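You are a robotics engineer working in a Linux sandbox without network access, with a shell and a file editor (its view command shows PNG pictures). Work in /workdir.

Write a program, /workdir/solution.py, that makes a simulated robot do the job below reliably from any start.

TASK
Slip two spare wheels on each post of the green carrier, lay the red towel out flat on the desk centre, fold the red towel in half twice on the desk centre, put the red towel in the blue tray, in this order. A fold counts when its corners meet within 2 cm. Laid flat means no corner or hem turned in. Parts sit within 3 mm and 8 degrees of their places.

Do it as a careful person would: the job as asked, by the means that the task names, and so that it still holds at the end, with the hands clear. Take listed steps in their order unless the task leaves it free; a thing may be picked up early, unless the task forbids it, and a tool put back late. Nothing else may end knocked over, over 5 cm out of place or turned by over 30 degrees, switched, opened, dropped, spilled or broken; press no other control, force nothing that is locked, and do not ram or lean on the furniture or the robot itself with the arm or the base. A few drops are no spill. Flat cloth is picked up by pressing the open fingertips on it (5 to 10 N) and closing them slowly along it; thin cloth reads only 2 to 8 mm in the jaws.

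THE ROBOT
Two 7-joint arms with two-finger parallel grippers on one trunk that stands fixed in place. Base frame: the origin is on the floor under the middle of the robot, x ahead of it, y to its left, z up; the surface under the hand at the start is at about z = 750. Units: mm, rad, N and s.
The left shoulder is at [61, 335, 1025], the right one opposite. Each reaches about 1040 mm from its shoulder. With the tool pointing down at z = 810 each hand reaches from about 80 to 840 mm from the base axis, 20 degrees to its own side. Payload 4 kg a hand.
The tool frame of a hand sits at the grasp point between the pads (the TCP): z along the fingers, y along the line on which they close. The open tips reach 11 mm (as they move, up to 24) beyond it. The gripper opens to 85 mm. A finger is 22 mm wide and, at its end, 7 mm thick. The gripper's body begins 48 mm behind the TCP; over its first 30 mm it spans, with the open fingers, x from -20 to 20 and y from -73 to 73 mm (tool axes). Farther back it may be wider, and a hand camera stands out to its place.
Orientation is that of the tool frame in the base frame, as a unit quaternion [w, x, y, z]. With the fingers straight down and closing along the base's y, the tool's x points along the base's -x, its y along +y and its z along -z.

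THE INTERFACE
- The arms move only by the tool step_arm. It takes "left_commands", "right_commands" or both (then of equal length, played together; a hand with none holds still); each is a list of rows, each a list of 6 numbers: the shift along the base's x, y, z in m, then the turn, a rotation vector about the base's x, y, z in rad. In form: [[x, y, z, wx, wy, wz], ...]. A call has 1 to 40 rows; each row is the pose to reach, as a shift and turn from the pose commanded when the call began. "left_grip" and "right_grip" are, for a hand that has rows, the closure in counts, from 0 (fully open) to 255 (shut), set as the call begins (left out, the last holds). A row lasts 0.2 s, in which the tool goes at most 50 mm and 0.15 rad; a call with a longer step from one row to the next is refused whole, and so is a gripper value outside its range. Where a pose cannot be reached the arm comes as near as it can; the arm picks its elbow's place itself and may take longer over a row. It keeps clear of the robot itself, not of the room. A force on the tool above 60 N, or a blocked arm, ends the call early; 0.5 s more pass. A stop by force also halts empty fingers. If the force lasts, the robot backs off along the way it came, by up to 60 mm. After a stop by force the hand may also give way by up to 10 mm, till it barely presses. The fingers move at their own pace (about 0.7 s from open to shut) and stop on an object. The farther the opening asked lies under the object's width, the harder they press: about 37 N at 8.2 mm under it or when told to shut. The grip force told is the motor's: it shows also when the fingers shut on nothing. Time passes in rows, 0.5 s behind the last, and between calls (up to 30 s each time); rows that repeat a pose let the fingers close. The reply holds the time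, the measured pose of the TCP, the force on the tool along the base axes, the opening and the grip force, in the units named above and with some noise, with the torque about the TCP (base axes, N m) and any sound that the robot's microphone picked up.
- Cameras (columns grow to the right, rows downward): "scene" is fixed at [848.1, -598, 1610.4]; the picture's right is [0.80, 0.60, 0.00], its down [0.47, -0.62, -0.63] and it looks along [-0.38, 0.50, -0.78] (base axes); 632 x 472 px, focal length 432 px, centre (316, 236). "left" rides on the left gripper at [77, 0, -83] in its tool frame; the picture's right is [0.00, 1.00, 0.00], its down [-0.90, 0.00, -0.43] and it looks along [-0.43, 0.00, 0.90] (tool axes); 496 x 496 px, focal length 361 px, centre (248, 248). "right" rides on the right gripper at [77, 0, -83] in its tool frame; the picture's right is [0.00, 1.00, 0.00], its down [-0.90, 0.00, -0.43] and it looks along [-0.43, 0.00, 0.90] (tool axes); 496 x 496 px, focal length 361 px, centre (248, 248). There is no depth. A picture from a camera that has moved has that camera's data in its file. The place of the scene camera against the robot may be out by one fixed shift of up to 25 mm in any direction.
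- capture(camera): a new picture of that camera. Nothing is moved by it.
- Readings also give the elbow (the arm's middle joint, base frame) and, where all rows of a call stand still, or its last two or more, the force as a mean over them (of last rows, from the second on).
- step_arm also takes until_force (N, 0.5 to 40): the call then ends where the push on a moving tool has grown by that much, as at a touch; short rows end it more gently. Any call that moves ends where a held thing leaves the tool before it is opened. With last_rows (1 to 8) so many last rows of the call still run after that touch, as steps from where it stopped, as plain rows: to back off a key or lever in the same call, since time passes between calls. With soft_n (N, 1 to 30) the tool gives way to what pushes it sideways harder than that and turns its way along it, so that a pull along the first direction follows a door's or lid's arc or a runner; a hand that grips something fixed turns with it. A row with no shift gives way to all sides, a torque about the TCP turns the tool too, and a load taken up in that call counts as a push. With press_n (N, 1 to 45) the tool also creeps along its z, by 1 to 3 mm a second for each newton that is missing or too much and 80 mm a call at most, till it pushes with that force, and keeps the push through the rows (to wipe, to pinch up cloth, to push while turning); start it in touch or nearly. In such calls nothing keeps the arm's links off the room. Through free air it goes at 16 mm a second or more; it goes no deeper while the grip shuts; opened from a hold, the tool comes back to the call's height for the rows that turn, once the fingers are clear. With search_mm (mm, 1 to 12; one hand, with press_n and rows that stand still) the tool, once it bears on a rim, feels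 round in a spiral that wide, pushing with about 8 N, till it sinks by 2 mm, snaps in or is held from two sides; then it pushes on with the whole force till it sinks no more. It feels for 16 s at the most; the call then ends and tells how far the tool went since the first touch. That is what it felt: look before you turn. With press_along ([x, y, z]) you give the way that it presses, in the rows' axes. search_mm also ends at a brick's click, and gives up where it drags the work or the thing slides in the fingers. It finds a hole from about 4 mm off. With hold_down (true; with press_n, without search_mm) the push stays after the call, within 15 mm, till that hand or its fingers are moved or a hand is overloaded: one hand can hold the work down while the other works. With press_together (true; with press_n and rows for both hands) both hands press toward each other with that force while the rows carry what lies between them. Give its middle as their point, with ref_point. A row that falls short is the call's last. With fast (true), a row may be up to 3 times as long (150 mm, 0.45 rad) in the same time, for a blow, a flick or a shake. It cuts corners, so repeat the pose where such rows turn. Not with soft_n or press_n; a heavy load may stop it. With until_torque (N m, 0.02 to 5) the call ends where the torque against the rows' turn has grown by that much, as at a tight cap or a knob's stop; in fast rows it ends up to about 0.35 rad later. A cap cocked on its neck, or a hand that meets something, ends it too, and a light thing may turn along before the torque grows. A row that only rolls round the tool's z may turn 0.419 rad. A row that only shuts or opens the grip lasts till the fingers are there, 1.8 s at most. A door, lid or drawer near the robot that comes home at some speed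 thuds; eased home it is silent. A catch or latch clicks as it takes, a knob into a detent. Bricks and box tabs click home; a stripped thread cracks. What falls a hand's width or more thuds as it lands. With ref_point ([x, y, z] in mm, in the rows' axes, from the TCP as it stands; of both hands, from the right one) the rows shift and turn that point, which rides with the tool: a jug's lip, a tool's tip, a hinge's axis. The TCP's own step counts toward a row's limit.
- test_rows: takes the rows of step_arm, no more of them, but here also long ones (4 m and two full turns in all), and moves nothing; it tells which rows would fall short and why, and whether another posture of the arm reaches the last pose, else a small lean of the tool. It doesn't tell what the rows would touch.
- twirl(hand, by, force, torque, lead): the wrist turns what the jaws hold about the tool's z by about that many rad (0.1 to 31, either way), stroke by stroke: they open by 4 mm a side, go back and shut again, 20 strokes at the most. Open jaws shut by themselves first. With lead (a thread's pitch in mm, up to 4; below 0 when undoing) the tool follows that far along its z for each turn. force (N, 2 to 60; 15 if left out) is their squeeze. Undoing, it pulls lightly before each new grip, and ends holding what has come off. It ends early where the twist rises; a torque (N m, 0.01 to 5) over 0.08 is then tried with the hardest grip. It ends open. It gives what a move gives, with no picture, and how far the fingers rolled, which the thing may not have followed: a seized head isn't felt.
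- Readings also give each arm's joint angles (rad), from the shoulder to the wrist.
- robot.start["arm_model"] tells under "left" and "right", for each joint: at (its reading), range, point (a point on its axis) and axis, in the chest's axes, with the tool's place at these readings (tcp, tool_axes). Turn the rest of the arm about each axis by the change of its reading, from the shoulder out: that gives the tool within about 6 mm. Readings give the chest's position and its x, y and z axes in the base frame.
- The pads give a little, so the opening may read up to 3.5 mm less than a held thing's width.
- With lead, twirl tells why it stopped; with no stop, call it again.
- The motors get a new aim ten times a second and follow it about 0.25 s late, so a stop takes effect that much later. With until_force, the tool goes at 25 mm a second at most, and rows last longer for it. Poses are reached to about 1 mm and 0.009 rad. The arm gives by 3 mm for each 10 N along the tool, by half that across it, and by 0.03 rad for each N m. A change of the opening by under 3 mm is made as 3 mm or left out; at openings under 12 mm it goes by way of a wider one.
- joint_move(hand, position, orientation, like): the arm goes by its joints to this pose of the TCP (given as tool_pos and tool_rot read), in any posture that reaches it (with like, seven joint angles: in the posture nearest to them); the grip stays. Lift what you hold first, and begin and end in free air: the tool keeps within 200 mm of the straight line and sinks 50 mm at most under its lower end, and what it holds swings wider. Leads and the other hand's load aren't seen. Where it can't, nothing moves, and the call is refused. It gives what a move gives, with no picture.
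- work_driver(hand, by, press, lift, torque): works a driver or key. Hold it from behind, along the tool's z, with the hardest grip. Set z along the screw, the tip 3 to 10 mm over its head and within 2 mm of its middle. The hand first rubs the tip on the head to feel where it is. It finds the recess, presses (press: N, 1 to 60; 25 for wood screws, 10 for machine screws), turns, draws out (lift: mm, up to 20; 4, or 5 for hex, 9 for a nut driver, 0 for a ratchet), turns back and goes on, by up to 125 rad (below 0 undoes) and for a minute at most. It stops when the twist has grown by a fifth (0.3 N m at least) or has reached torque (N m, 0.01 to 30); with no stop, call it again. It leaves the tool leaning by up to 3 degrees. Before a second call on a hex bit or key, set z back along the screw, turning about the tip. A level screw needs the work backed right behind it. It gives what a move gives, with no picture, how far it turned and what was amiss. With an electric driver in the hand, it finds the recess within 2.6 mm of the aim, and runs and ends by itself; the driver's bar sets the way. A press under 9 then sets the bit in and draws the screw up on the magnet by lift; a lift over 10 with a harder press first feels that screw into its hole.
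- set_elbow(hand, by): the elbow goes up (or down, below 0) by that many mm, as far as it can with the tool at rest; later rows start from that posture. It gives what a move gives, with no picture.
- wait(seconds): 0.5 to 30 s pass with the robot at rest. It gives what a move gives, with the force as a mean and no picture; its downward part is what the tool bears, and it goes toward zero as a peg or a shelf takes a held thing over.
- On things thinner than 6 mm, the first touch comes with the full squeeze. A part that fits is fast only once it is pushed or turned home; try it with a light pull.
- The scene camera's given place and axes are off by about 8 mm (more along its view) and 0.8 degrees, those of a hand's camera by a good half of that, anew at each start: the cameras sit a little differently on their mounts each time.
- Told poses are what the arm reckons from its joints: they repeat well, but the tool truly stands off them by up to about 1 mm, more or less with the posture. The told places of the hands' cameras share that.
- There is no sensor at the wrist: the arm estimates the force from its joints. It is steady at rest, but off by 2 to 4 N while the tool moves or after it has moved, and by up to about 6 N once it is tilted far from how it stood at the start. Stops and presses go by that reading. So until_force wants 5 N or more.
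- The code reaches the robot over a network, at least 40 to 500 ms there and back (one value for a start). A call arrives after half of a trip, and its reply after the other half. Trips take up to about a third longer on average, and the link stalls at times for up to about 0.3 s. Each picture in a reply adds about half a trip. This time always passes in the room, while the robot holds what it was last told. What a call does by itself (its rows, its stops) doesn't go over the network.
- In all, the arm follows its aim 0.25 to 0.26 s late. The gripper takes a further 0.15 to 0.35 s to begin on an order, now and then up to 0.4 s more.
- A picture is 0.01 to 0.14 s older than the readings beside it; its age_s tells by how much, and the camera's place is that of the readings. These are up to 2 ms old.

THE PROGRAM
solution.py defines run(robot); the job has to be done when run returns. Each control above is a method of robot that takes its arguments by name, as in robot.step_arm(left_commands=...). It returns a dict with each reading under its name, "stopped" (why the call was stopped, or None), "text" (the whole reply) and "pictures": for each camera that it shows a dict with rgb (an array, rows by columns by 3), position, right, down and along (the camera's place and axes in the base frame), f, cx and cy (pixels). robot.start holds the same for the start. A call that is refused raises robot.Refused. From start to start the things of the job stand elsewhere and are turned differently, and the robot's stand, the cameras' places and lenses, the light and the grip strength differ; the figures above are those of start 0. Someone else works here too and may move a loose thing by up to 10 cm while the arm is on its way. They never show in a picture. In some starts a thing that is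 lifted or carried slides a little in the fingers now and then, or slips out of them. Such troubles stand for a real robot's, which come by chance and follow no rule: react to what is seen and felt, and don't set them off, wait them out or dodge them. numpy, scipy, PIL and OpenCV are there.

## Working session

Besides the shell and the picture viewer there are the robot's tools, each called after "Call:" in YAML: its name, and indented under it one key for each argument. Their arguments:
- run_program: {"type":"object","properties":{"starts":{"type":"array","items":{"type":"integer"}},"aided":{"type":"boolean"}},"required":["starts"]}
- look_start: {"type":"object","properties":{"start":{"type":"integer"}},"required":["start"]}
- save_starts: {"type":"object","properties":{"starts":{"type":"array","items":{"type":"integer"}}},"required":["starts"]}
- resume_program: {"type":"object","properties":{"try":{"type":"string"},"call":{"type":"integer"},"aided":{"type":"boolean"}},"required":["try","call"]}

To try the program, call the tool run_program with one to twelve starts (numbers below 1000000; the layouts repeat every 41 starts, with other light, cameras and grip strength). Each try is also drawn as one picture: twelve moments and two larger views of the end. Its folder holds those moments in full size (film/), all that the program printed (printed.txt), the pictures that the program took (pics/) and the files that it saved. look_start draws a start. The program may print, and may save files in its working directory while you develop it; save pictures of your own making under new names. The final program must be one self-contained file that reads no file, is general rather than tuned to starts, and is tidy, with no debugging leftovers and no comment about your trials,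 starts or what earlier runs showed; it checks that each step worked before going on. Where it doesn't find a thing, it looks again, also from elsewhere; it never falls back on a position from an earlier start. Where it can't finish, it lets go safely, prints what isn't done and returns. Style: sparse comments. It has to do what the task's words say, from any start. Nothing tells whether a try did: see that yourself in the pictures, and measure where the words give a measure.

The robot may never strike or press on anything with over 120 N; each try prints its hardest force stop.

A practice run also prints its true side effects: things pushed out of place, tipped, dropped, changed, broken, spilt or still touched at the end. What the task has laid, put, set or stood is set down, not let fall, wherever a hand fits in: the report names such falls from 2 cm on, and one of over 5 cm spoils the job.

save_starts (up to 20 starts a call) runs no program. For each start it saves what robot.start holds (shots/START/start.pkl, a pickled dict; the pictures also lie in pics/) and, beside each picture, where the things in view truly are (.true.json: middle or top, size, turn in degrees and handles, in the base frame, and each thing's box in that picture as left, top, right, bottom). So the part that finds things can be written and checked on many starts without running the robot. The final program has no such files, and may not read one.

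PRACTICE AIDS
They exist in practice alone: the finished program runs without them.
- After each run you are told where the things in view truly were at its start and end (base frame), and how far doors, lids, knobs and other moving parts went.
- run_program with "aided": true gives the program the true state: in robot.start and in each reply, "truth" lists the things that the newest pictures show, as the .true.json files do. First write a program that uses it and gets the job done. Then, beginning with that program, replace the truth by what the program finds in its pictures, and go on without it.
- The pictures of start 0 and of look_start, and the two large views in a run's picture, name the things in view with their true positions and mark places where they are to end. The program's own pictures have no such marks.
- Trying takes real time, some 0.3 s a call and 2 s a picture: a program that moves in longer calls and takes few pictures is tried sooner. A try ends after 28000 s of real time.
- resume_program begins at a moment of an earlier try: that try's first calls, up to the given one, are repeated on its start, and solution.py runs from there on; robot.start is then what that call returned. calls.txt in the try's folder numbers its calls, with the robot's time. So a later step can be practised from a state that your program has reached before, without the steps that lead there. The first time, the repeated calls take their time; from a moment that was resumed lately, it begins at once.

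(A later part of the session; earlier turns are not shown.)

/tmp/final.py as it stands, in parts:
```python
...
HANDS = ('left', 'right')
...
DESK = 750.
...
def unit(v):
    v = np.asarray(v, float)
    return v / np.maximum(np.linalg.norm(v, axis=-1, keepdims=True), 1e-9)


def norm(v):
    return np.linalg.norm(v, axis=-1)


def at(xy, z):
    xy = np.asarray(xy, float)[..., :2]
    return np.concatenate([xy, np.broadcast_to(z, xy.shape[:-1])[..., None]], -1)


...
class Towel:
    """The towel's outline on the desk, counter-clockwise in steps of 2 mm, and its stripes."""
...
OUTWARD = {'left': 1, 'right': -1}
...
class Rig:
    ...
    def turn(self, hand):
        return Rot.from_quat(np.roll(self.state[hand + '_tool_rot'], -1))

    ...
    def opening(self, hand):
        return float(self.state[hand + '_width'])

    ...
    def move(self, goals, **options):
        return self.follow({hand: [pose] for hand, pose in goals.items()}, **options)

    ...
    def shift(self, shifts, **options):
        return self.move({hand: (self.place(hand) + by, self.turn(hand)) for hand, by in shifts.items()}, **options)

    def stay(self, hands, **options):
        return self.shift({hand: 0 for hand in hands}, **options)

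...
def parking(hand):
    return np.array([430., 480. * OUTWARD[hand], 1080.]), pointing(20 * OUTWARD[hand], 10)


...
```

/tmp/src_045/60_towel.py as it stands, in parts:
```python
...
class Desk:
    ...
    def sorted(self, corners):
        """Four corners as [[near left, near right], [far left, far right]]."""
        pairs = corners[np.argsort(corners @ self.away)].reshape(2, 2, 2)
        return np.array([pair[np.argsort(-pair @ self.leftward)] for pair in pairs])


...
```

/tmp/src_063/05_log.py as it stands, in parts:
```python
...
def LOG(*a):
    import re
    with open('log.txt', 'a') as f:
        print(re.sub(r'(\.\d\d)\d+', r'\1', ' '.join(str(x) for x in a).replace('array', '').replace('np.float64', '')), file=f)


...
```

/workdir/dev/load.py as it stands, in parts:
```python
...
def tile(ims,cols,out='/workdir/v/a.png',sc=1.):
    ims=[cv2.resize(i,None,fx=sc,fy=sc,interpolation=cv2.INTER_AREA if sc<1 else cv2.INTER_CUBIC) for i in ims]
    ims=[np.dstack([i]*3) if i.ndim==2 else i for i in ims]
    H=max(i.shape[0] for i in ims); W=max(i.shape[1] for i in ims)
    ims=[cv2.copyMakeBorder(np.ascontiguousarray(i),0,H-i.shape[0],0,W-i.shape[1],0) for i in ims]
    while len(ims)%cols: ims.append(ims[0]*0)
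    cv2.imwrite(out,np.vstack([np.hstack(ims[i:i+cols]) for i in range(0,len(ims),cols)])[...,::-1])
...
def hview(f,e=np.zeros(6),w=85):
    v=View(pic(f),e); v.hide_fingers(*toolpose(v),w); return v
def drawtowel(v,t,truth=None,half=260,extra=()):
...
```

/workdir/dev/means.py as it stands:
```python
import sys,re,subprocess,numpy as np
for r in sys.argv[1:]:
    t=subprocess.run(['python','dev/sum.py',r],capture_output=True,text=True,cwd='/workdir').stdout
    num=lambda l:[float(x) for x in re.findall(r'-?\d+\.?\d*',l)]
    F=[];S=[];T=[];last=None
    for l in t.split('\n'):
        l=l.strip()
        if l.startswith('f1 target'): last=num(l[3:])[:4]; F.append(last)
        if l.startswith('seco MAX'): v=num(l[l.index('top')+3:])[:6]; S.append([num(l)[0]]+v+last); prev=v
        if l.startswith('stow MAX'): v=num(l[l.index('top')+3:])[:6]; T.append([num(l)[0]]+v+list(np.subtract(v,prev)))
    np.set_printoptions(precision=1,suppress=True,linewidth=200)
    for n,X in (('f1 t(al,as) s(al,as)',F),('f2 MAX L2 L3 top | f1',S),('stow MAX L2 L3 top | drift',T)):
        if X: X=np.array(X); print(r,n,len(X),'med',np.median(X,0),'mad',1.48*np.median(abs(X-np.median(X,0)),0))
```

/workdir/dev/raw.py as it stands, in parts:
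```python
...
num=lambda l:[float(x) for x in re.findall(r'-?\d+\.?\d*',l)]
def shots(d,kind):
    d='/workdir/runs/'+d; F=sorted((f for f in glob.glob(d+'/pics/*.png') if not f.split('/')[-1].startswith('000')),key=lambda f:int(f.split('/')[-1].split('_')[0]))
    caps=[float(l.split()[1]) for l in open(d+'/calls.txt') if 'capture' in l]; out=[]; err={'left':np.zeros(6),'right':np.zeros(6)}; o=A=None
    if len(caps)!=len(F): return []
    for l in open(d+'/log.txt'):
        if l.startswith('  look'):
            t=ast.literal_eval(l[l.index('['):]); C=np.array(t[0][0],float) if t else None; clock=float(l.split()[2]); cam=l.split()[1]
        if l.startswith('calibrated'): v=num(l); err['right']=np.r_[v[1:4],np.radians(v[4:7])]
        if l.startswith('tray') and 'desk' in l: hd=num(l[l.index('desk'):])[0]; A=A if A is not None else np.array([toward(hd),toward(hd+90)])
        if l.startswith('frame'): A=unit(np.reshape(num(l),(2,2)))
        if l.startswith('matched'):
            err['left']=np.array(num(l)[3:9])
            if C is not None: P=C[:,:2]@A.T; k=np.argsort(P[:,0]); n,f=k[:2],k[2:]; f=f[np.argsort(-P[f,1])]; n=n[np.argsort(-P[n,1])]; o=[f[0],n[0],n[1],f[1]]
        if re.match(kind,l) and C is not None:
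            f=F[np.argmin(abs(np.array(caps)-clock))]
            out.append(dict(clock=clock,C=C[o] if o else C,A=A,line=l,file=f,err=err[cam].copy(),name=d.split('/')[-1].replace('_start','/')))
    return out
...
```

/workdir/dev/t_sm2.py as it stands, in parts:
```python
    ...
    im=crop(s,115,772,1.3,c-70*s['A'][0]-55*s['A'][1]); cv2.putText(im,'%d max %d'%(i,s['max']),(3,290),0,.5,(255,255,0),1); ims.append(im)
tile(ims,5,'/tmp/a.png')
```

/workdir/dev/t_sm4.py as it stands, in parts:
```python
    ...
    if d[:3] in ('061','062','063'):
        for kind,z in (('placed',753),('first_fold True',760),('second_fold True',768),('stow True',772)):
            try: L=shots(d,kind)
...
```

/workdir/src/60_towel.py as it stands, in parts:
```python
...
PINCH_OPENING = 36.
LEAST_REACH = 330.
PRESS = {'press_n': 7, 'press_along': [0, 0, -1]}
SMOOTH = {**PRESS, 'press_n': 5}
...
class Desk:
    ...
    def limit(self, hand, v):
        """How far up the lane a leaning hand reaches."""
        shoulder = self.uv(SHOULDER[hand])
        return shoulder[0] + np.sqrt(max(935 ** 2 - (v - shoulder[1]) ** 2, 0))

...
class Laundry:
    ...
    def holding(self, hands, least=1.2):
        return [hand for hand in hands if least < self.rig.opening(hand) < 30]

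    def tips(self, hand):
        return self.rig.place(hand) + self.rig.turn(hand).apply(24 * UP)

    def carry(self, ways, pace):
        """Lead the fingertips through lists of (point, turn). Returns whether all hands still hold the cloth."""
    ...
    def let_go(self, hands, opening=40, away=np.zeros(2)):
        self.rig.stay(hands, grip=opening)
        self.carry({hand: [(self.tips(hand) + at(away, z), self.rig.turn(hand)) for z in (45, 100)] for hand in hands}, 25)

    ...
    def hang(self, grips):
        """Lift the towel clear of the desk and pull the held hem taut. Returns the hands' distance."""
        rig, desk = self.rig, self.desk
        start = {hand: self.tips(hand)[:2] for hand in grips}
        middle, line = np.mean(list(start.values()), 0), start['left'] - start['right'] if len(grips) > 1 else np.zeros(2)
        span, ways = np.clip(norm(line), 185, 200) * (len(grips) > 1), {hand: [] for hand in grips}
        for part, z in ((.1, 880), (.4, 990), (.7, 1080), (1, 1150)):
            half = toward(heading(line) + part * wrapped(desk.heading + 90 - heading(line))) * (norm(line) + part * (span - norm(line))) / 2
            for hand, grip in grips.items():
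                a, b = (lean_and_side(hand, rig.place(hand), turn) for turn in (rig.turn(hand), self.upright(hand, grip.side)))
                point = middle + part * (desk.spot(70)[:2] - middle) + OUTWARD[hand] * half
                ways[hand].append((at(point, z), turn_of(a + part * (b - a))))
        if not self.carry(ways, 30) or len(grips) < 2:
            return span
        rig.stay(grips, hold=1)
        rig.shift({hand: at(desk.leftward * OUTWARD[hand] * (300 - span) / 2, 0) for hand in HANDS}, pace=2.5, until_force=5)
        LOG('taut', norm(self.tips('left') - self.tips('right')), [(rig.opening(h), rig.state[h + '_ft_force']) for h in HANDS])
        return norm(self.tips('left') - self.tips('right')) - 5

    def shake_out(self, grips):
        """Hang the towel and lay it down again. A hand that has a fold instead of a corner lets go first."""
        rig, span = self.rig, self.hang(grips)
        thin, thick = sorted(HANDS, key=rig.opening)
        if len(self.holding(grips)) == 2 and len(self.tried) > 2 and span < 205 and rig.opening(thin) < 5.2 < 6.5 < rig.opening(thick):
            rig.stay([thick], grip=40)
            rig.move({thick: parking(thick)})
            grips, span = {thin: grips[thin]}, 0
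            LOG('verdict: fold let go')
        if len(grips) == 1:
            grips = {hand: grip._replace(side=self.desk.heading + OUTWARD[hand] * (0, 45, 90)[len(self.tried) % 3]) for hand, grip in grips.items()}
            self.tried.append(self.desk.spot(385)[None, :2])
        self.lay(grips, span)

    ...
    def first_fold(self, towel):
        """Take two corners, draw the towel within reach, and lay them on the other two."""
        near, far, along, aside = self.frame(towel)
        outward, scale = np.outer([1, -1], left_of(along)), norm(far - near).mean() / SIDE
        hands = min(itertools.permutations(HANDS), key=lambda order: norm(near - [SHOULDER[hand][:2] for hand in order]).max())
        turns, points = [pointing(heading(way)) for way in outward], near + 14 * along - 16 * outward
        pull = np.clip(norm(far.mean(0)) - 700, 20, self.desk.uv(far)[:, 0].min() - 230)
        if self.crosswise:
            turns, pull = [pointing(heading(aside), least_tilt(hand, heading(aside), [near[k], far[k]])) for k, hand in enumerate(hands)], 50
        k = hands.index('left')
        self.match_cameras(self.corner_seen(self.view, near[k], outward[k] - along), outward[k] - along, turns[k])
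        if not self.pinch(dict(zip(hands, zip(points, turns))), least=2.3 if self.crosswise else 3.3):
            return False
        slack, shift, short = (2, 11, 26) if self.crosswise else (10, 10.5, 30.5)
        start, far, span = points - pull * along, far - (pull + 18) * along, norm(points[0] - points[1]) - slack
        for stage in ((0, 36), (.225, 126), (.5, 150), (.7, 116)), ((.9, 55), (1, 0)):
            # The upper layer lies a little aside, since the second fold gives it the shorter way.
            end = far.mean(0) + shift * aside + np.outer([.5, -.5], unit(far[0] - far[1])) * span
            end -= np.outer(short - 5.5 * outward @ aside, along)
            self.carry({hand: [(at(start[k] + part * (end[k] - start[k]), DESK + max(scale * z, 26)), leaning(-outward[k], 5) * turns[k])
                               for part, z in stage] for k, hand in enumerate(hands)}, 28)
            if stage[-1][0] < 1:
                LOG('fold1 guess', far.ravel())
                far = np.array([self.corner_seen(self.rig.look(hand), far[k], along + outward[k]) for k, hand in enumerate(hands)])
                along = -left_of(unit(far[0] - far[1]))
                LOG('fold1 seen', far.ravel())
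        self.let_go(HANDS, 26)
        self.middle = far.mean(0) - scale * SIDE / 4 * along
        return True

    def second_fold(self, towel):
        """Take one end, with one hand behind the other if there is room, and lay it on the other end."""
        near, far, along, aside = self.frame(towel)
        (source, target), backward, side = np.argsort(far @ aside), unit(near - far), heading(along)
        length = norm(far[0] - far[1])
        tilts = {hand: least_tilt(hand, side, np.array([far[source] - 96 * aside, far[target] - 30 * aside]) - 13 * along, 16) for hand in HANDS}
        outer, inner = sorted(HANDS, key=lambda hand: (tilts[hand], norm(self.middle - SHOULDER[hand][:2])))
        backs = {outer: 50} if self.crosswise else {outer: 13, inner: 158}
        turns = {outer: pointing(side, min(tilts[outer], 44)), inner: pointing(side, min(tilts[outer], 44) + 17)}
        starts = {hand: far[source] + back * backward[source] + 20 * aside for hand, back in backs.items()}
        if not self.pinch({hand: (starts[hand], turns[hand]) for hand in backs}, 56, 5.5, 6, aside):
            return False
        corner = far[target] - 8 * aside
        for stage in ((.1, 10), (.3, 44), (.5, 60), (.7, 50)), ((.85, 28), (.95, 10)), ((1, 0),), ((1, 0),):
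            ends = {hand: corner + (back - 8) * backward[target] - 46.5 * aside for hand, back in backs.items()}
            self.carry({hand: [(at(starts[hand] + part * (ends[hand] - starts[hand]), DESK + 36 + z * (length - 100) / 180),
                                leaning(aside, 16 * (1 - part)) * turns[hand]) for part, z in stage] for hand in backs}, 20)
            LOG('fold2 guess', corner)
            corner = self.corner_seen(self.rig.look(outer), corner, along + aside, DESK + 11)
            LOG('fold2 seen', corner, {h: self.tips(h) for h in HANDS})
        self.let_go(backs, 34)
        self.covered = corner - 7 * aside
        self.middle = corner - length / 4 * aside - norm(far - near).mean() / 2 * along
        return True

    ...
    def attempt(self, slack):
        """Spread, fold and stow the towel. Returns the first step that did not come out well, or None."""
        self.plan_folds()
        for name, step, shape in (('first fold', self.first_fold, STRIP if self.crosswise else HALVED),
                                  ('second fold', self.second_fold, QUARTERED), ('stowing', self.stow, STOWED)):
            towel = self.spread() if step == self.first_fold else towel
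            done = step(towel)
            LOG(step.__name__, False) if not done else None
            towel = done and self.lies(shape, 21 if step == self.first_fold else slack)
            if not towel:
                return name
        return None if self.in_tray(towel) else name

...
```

```bash
cd /workdir; grep -H "  stop" runs/064_*/log.txt runs/06[123]_*/log.txt | grep -v "changed by as much\|held thing left" | cut -c1-130; sed -n 205,224p runs/064_start97/log.txt | cut -c1-330; echo ...; sed -n 403,420p runs/064_start97/log.txt | cut -c1-330; python dev/means.py 064; python dev/means.py 062 063
```

```text
runs/064_start92/log.txt:  stop 422.7 stopped in row 15 (left hand): the arm was blocked; the commanded pose is now the measured o
runs/064_start92/log.txt:  stop 424.2 stopped in row 2 (left hand): the arm was blocked; the commanded pose is now the measured on
runs/064_start92/log.txt:  stop 425.7 stopped in row 2 (left hand): the arm was blocked; the commanded pose is now the measured on
runs/064_start93/log.txt:  stop 1148.2 stopped in row 17 (left hand): the arm was blocked; the commanded pose is now the measured 
runs/064_start93/log.txt:  stop 1149.7 stopped in row 2 (left hand): the arm was blocked; the commanded pose is now the measured o
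runs/064_start93/log.txt:  stop 1151.4 stopped in row 2 (left hand): the arm was blocked; the commanded pose is now the measured o
runs/064_start93/log.txt:  stop 2032.5 stopped in row 17 (left hand): the arm was blocked; the commanded pose is now the measured 
runs/064_start93/log.txt:  stop 2034.1 stopped in row 2 (left hand): the arm was blocked; the commanded pose is now the measured o
runs/064_start93/log.txt:  stop 2035.6 stopped in row 2 (left hand): the arm was blocked; the commanded pose is now the measured o
runs/064_start97/log.txt:  stop 456.1 stopped in row 17 (left hand): the arm was blocked; the commanded pose is now the measured o
runs/064_start97/log.txt:  stop 458.0 stopped in row 2 (left hand): the arm was blocked; the commanded pose is now the measured on
runs/064_start97/log.txt:  stop 459.6 stopped in row 2 (left hand): the arm was blocked; the commanded pose is now the measured on
runs/064_start97/log.txt:  stop 916.3 stopped in row 15 (right hand): the force on the tool passed its limit at 60 N (the readings
runs/064_start98/log.txt:  stop 406.5 stopped in row 17 (left hand): the arm was blocked; the commanded pose is now the measured o
runs/064_start98/log.txt:  stop 408.2 stopped in row 2 (left hand): the arm was blocked; the commanded pose is now the measured on
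runs/064_start98/log.txt:  stop 410.2 stopped in row 2 (left hand): the arm was blocked; the commanded pose is now the measured on
runs/061_start80/log.txt:  stop 461.0 stopped in row 16 (left hand): the arm was blocked; the commanded pose is now the measured o
runs/061_start80/log.txt:  stop 462.7 stopped in row 2 (left hand): the arm was blocked; the commanded pose is now the measured on
runs/061_start80/log.txt:  stop 464.1 stopped in row 2 (left hand): the arm was blocked; the commanded pose is now the measured on
runs/061_start82/log.txt:  stop 351.8 stopped in row 15 (right hand): the arm was blocked; the commanded pose is now the measured 
runs/061_start82/log.txt:  stop 353.3 stopped in row 3 (right hand): the arm was blocked; the commanded pose is now the measured o
runs/061_start82/log.txt:  stop 354.9 stopped in row 3 (right hand): the arm was blocked; the commanded pose is now the measured o
runs/062_start80/log.txt:  stop 353.3 stopped in row 9 (left hand): the arm was blocked; the commanded pose is now the measured on
runs/063_start84/log.txt:  stop 331.1 stopped in row 20 (right hand): the arm was blocked; the commanded pose is now the measured 
runs/063_start84/log.txt:  stop 332.7 stopped in row 2 (right hand): the arm was blocked; the commanded pose is now the measured o
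runs/063_start84/log.txt:  stop 334.3 stopped in row 2 (right hand): the arm was blocked; the commanded pose is now the measured o
 [-15.03 -14.35]]
verdict gap [21. 14.]
joints left [-1.23  0.19 -1.    1.65  0.19  1.22 -0.14]
joints right [ 0.73  0.68 -0.71  0.84  0.58  1.14 -0.26]
  look right 428.4 [([[693.0, 198.0, 753.0], [684.0, 186.0, 773.0], [694.0, 202.0, 769.0], [690.0, 205.0, 761.0]], 0.27, 791.0)]
tray (([545.95, 435.73]), ([-1.  ,  0.04])) desk 0.06 [614.69  81.78 750.  ]
joints left [-1.23  0.18 -1.    1.65  0.18  1.22 -0.14]
joints right [ 0.84  0.65 -0.4   0.78  0.63  1.55 -1.09]
  look right 432.4 [([[693.0, 198.0, 753.0], [684.0, 186.0, 773.0], [694.0, 202.0, 769.0], [690.0, 205.0, 761.0]], 0.27, 791.0)]
shape 3 [138.49 147.41 202.86 206.1 ] 6.86 29181.0 129.46
choose [(1.94), (1.84), (1.79), (1.57)] {'left': (([678.84, 186.16]), ([81.86,  0.  ]), (90.06), (0.0)), 'right': (([670.04,  87.68]), ([-100.17,   20.  ]), (-89.93), (0.25))}
pinch {'left': (([678.84, 186.16]), ([680.13, 184.82, 761.6 ]), 6.7), 'right': (([670.04,  87.68]), ([672.09,  89.72, 766.03]), 7.2)}
pinched {'left': 4.1, 'right': 4.8}
room 46.34
  stop 456.1 stopped in row 17 (left hand): the arm was blocked; the commanded pose is now the measured one
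  stop 458.0 stopped in row 2 (left hand): the arm was blocked; the commanded pose is now the measured one
  stop 459.6 stopped in row 2 (left hand): the arm was blocked; the commanded pose is now the measured one
  stop 462.2 stopped in row 3 (left hand): the force on the tool changed by as much as was asked; the commanded pose now li
taut 106.20 [(4.1, [-0.6, -3.3, -1.3]), (4.8, [-1.9, 4.9, 0.6])]
room 38.55
...
pinched {'left': 6.5}
room 472.73
room 459.03
laid [6.0] {'left': (551.48)}
room 554.32
room 566.42
joints left [-0.68  0.1  -0.31  1.66  0.03  1.21  0.01]
joints right [ 0.64  0.58 -0.57  0.94  0.69  1.49 -1.08]
  look right 894.1 [([[747.0, 99.0, 753.0], [814.0, 79.0, 770.0], [807.0, 89.0, 755.0], [794.0, 83.0, 753.0]], 0.21, 796.0)]
shape 3 [100.76 157.95 160.47 210.27] 15.74 23518.0 116.70
choose [(2.0), (1.93), (1.85), (1.73)] {'left': (([643.57, 101.19]), ([53.2,  0. ]), (75.06), (0.0)), 'right': (([621.6 ,   4.33]), ([-88.64,  10.  ]), (-74.93), (0.12))}
pinch {'left': (([643.57, 101.19]), ([645.11,  97.86, 762.8 ]), 9.6), 'right': (([621.6 ,   4.33]), ([623.71,   7.19, 763.29]), 9.1)}
pinched {'left': 9.1, 'right': 7.9}
room 26.22
  stop 916.3 stopped in row 15 (right hand): the force on the tool passed its limit at 60 N (the readings are from after th
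room 121.48
laid [8.9, 0.0] {'left': (572.57), 'right': (528.03)}
room 131.83
064 f1 t(al,as) s(al,as) 31 med [-1.  7.  4. 12.] mad [4.4 1.5 3.  1.5]
064 f2 MAX L2 L3 top | f1 29 med [17.  0.  8.  3. 10.  0. -6. -1.  7.  4. 12.] mad [4.4 3.  1.5 4.4 1.5 4.4 4.4 4.4 1.5 3.  1.5]
064 stow MAX L2 L3 top | drift 17 med [13.  1.  3.  4.  4.  3. -5.  2. -5.  3. -6.  3. -1.] mad [1.5 3.  3.  5.9 4.4 8.9 4.4 3.  5.9 3.  4.4 4.4 4.4]
062 f1 t(al,as) s(al,as) 18 med [-1.   7.   3.  13.5] mad [2.2 2.2 4.4 2.2]
062 f2 MAX L2 L3 top | f1 17 med [15.  0.  7.  1.  8.  0. -6. -1.  7.  3. 14.] mad [4.4 1.5 3.  4.4 5.9 5.9 5.9 3.  3.  4.4 1.5]
062 stow MAX L2 L3 top | drift 16 med [12.5  1.5  1.5  5.   2.5  1.  -4.5  1.5 -4.5  2.  -5.   1.  -1.5] mad [3.7 3.  3.7 5.2 3.  3.7 8.1 2.2 3.7 3.  5.2 2.2 6.7]
063 f1 t(al,as) s(al,as) 11 med [-2.  7. -1. 13.] mad [3.  3.  8.9 3. ]
063 f2 MAX L2 L3 top | f1 9 med [ 20.  -1.   7.   3.   7.   0. -12.  -1.   7.  -1.  14.] mad [ 5.9  1.5  4.4  4.4  7.4 10.4  5.9  3.   3.   8.9  4.4]
063 stow MAX L2 L3 top | drift 8 med [21.   0.5  5.   2.   4.5  1.  -8.   1.   0.5  1.   0.5  1.   5.5] mad [11.8  3.   8.1  8.1  7.4  5.2  8.1  1.5  8.1  4.4  6.7  4.4  5.9]
```

```bash
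cd /workdir/dev; cat > t_h.py <<'E'
from raw import *
ims=[]
for d in sorted(os.listdir('/workdir/runs')):
    if d[:3] in sys.argv[1:]:
        pr=[l for l in open('/workdir/runs/'+d+'/log.txt') if l.startswith(('pressed','stow True'))]
        for k,s in enumerate(shots(d,'stow True')):
            v=hview(s['file'],s['err']); t=Towel(v,np.median(s['C'][:,:2],0),772)
            im=drawtowel(v,t,None,140); cv2.putText(im,s['name']+' %d'%s['clock'],(3,12),0,.5,(255,255,0),1); ims.append(im)
            i=pr.index(s['line']); print(s['name'],int(s['clock']),pr[i-1].strip(),num(s['line'])[-4:])
tile(ims,6,'/tmp/a.png',.9)
E
python t_h.py 064; rm -f log.txt; grep -n "away=" ../src/60_towel.py; grep -n "let_go(" ../src/60_towel.py | cut -c1-100
```

```text
064/100 437 pressed [660.1  418.34 775.8 ] 17.9 [199.13, 201.65, 139.88, 134.52]
064/100 862 pressed [659.4  421.44 770.7 ] 18.9 [193.58, 197.23, 138.92, 142.18]
064/101 897 pressed [670.95 312.14 775.2 ] 16.0 [190.82, 191.23, 137.64, 118.12]
064/102 388 pressed [569.85 284.5  774.9 ] 19.2 [191.38, 198.12, 137.87, 111.09]
064/102 1270 pressed [569.7  287.85 772.  ] 17.2 [192.14, 197.38, 135.98, 146.7]
064/91 532 pressed [609.65 266.34 776.3 ] 15.7 [198.55, 185.27, 128.32, 102.77]
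064/91 839 pressed [617.44 266.89 775.2 ] 15.7 [189.15, 199.01, 128.83, 139.37]
064/92 715 pressed [701.99 412.4  772.8 ] 21.2 [197.81, 177.84, 146.51, 124.98]
064/93 1620 pressed [710.85 398.8  776.2 ] 17.7 [201.88, 199.78, 133.29, 103.51]
064/93 2494 pressed [716.14 397.55 773.2 ] 16.3 [198.59, 194.52, 135.17, 149.0]
064/94 1246 pressed [610.55 416.56 772.6 ] 21.2 [191.53, 172.87, 134.04, 124.2]
064/95 432 pressed [711.3  293.75 774.2 ] 15.6 [193.22, 194.04, 136.37, 119.65]
064/96 690 pressed [553.85 289.49 769.9 ] 17.1 [190.76, 192.79, 129.2, 139.06]
064/97 847 pressed [610.1  428.79 777.3 ] 17.5 [189.41, 201.1, 135.11, 102.5]
064/97 1166 pressed [609.14 425.59 774.1 ] 16.1 [190.73, 189.46, 137.1, 122.21]
064/98 731 pressed [707.49 415.35 773.2 ] 16.1 [182.69, 198.54, 133.53, 136.28]
064/99 868 pressed [715.89 313.1  778.5 ] 18.0 [187.67, 199.58, 135.54, 121.68]
175:    def let_go(self, hands, opening=40, away=np.zeros(2)):
141:            self.let_go(grips)
154:            self.let_go(grips)
175:    def let_go(self, hands, opening=40, away=np.zeros(2)):
281:            self.let_go(grips)
288:        self.let_go([hand])
297:        self.let_go([holder])
300:        self.let_go([hand], 76)
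379:        self.let_go(HANDS, 26)
403:        self.let_go(backs, 34)
424:                self.let_go([hand], 76)
433:        self.let_go([hand], 76)
```

View /tmp/a.png

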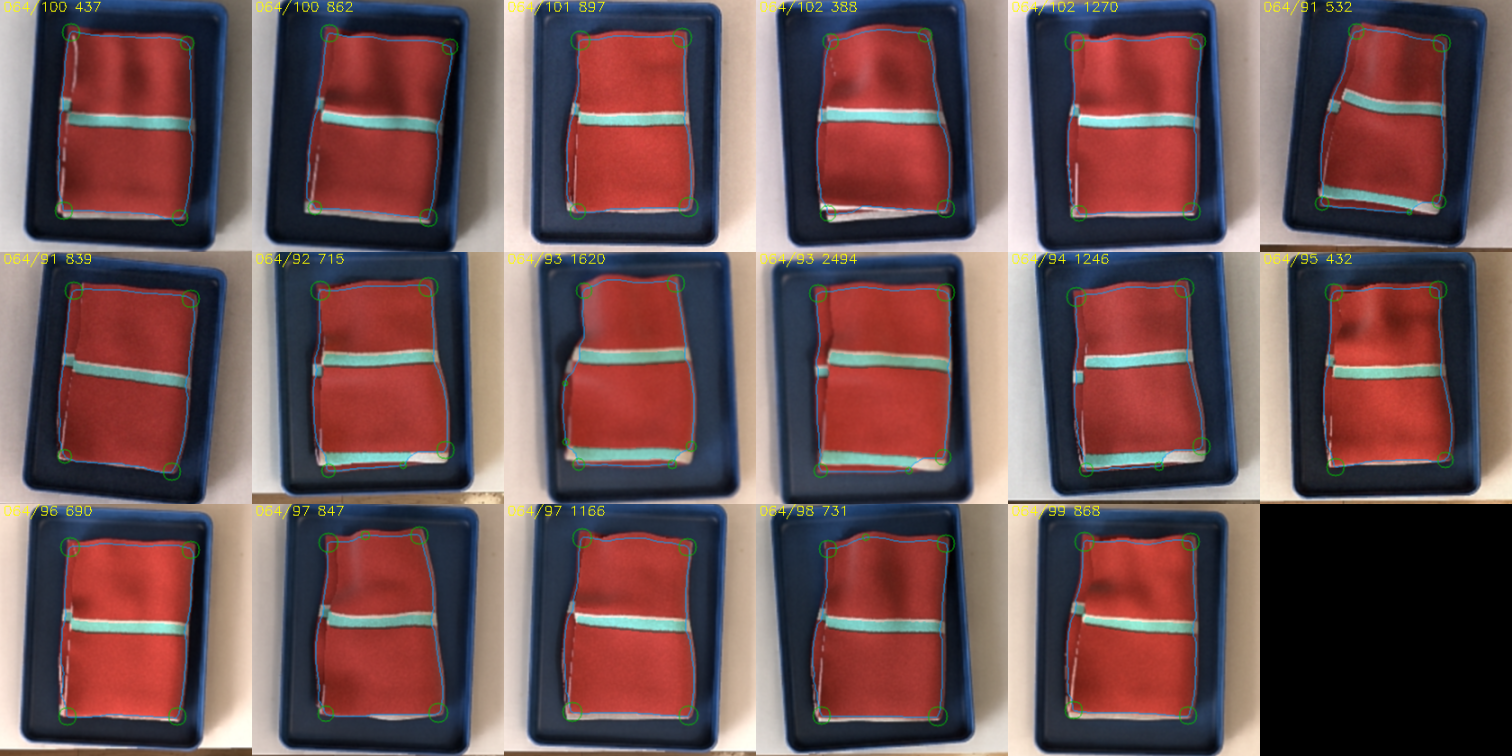

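```bash
cd /workdir; cp -r src /tmp/src_064; python - <<'E'
p='src/60_towel.py'; s=open(p).read()
def rep(a,b,n=1):
    global s
    assert s.count(a)==n,(a,s.count(a)); s=s.replace(a,b)
rep("LEAST_REACH = 330.\n","LEAST_REACH, LEAST_SPAN = 330., 185.\n")
rep("np.clip(norm(line), 185, 200)","np.clip(norm(line), LEAST_SPAN, 200)")
rep('''    def shake_out(self, grips):
        """Hang the towel and lay it down again. A hand that has a fold instead of a corner lets go first."""
        rig, span = self.rig, self.hang(grips)
        thin, thick = sorted(HANDS, key=rig.opening)
        if len(self.holding(grips)) == 2 and len(self.tried) > 2 and span < 205 and rig.opening(thin) < 5.2 < 6.5 < rig.opening(thick):
            rig.stay([thick], grip=40)
            rig.move({thick: parking(thick)})
            grips, span = {thin: grips[thin]}, 0
            LOG('verdict: fold let go')
''','''    def parted(self):
        """Draw the hands as far apart as they need for turning. Returns False if the cloth between them is too short."""
        rig, line = self.rig, at(self.tips('left') - self.tips('right'), 0)
        if norm(line) > LEAST_SPAN - 5:
            return True
        self.carry({hand: [(at(self.tips(hand), DESK + 100), rig.turn(hand))] for hand in HANDS}, 25)
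        rig.shift({hand: OUTWARD[hand] * unit(line) * (LEAST_SPAN - norm(line)) / 2 for hand in HANDS}, pace=5, until_force=9)
        LOG('verdict: parted', round(norm(line)), round(norm(self.tips('left') - self.tips('right'))))
        return norm(self.tips('left') - self.tips('right')) > LEAST_SPAN - 12

    def hand_over(self, grips, keeper, other):
        """Leave the towel to one hand."""
        self.let_go([other], away=60 * unit(self.tips(other) - self.tips(keeper)))
        self.rig.move({other: parking(other)})
        return {keeper: grips[keeper]}

    def shake_out(self, grips):
        """Hang the towel and lay it down again. A hand that has a fold instead of a corner lets go first."""
        rig = self.rig
        if len(grips) == 2 and not self.parted():
            grips = self.hand_over(grips, *sorted(HANDS, key=lambda hand: (self.desk.limit(hand, 0) < LEAST_REACH, rig.opening(hand))))
        span, (thin, thick) = self.hang(grips), sorted(HANDS, key=rig.opening)
        if len(self.holding(grips)) == 2 and len(self.tried) > 2 and span < 205 and rig.opening(thin) < 5.2 < 6.5 < rig.opening(thick):
            grips, span = self.hand_over(grips, thin, thick), 0
            LOG('verdict: fold let go')
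''')
rep("slack, shift, short = (2, 11, 26) if self.crosswise else (10, 10.5, 30.5)","slack, shift, short = (2, 11, 26) if self.crosswise else (10, 12.5, 32)")
rep("short - 5.5 * outward @ aside","short - 7 * outward @ aside")
rep("46.5 * aside","45 * aside")
rep("21 if step == self.first_fold","20 if step == self.first_fold")
open(p,'w').write(s)
E
./b.sh r_cycle
```

```text
(no output)
```

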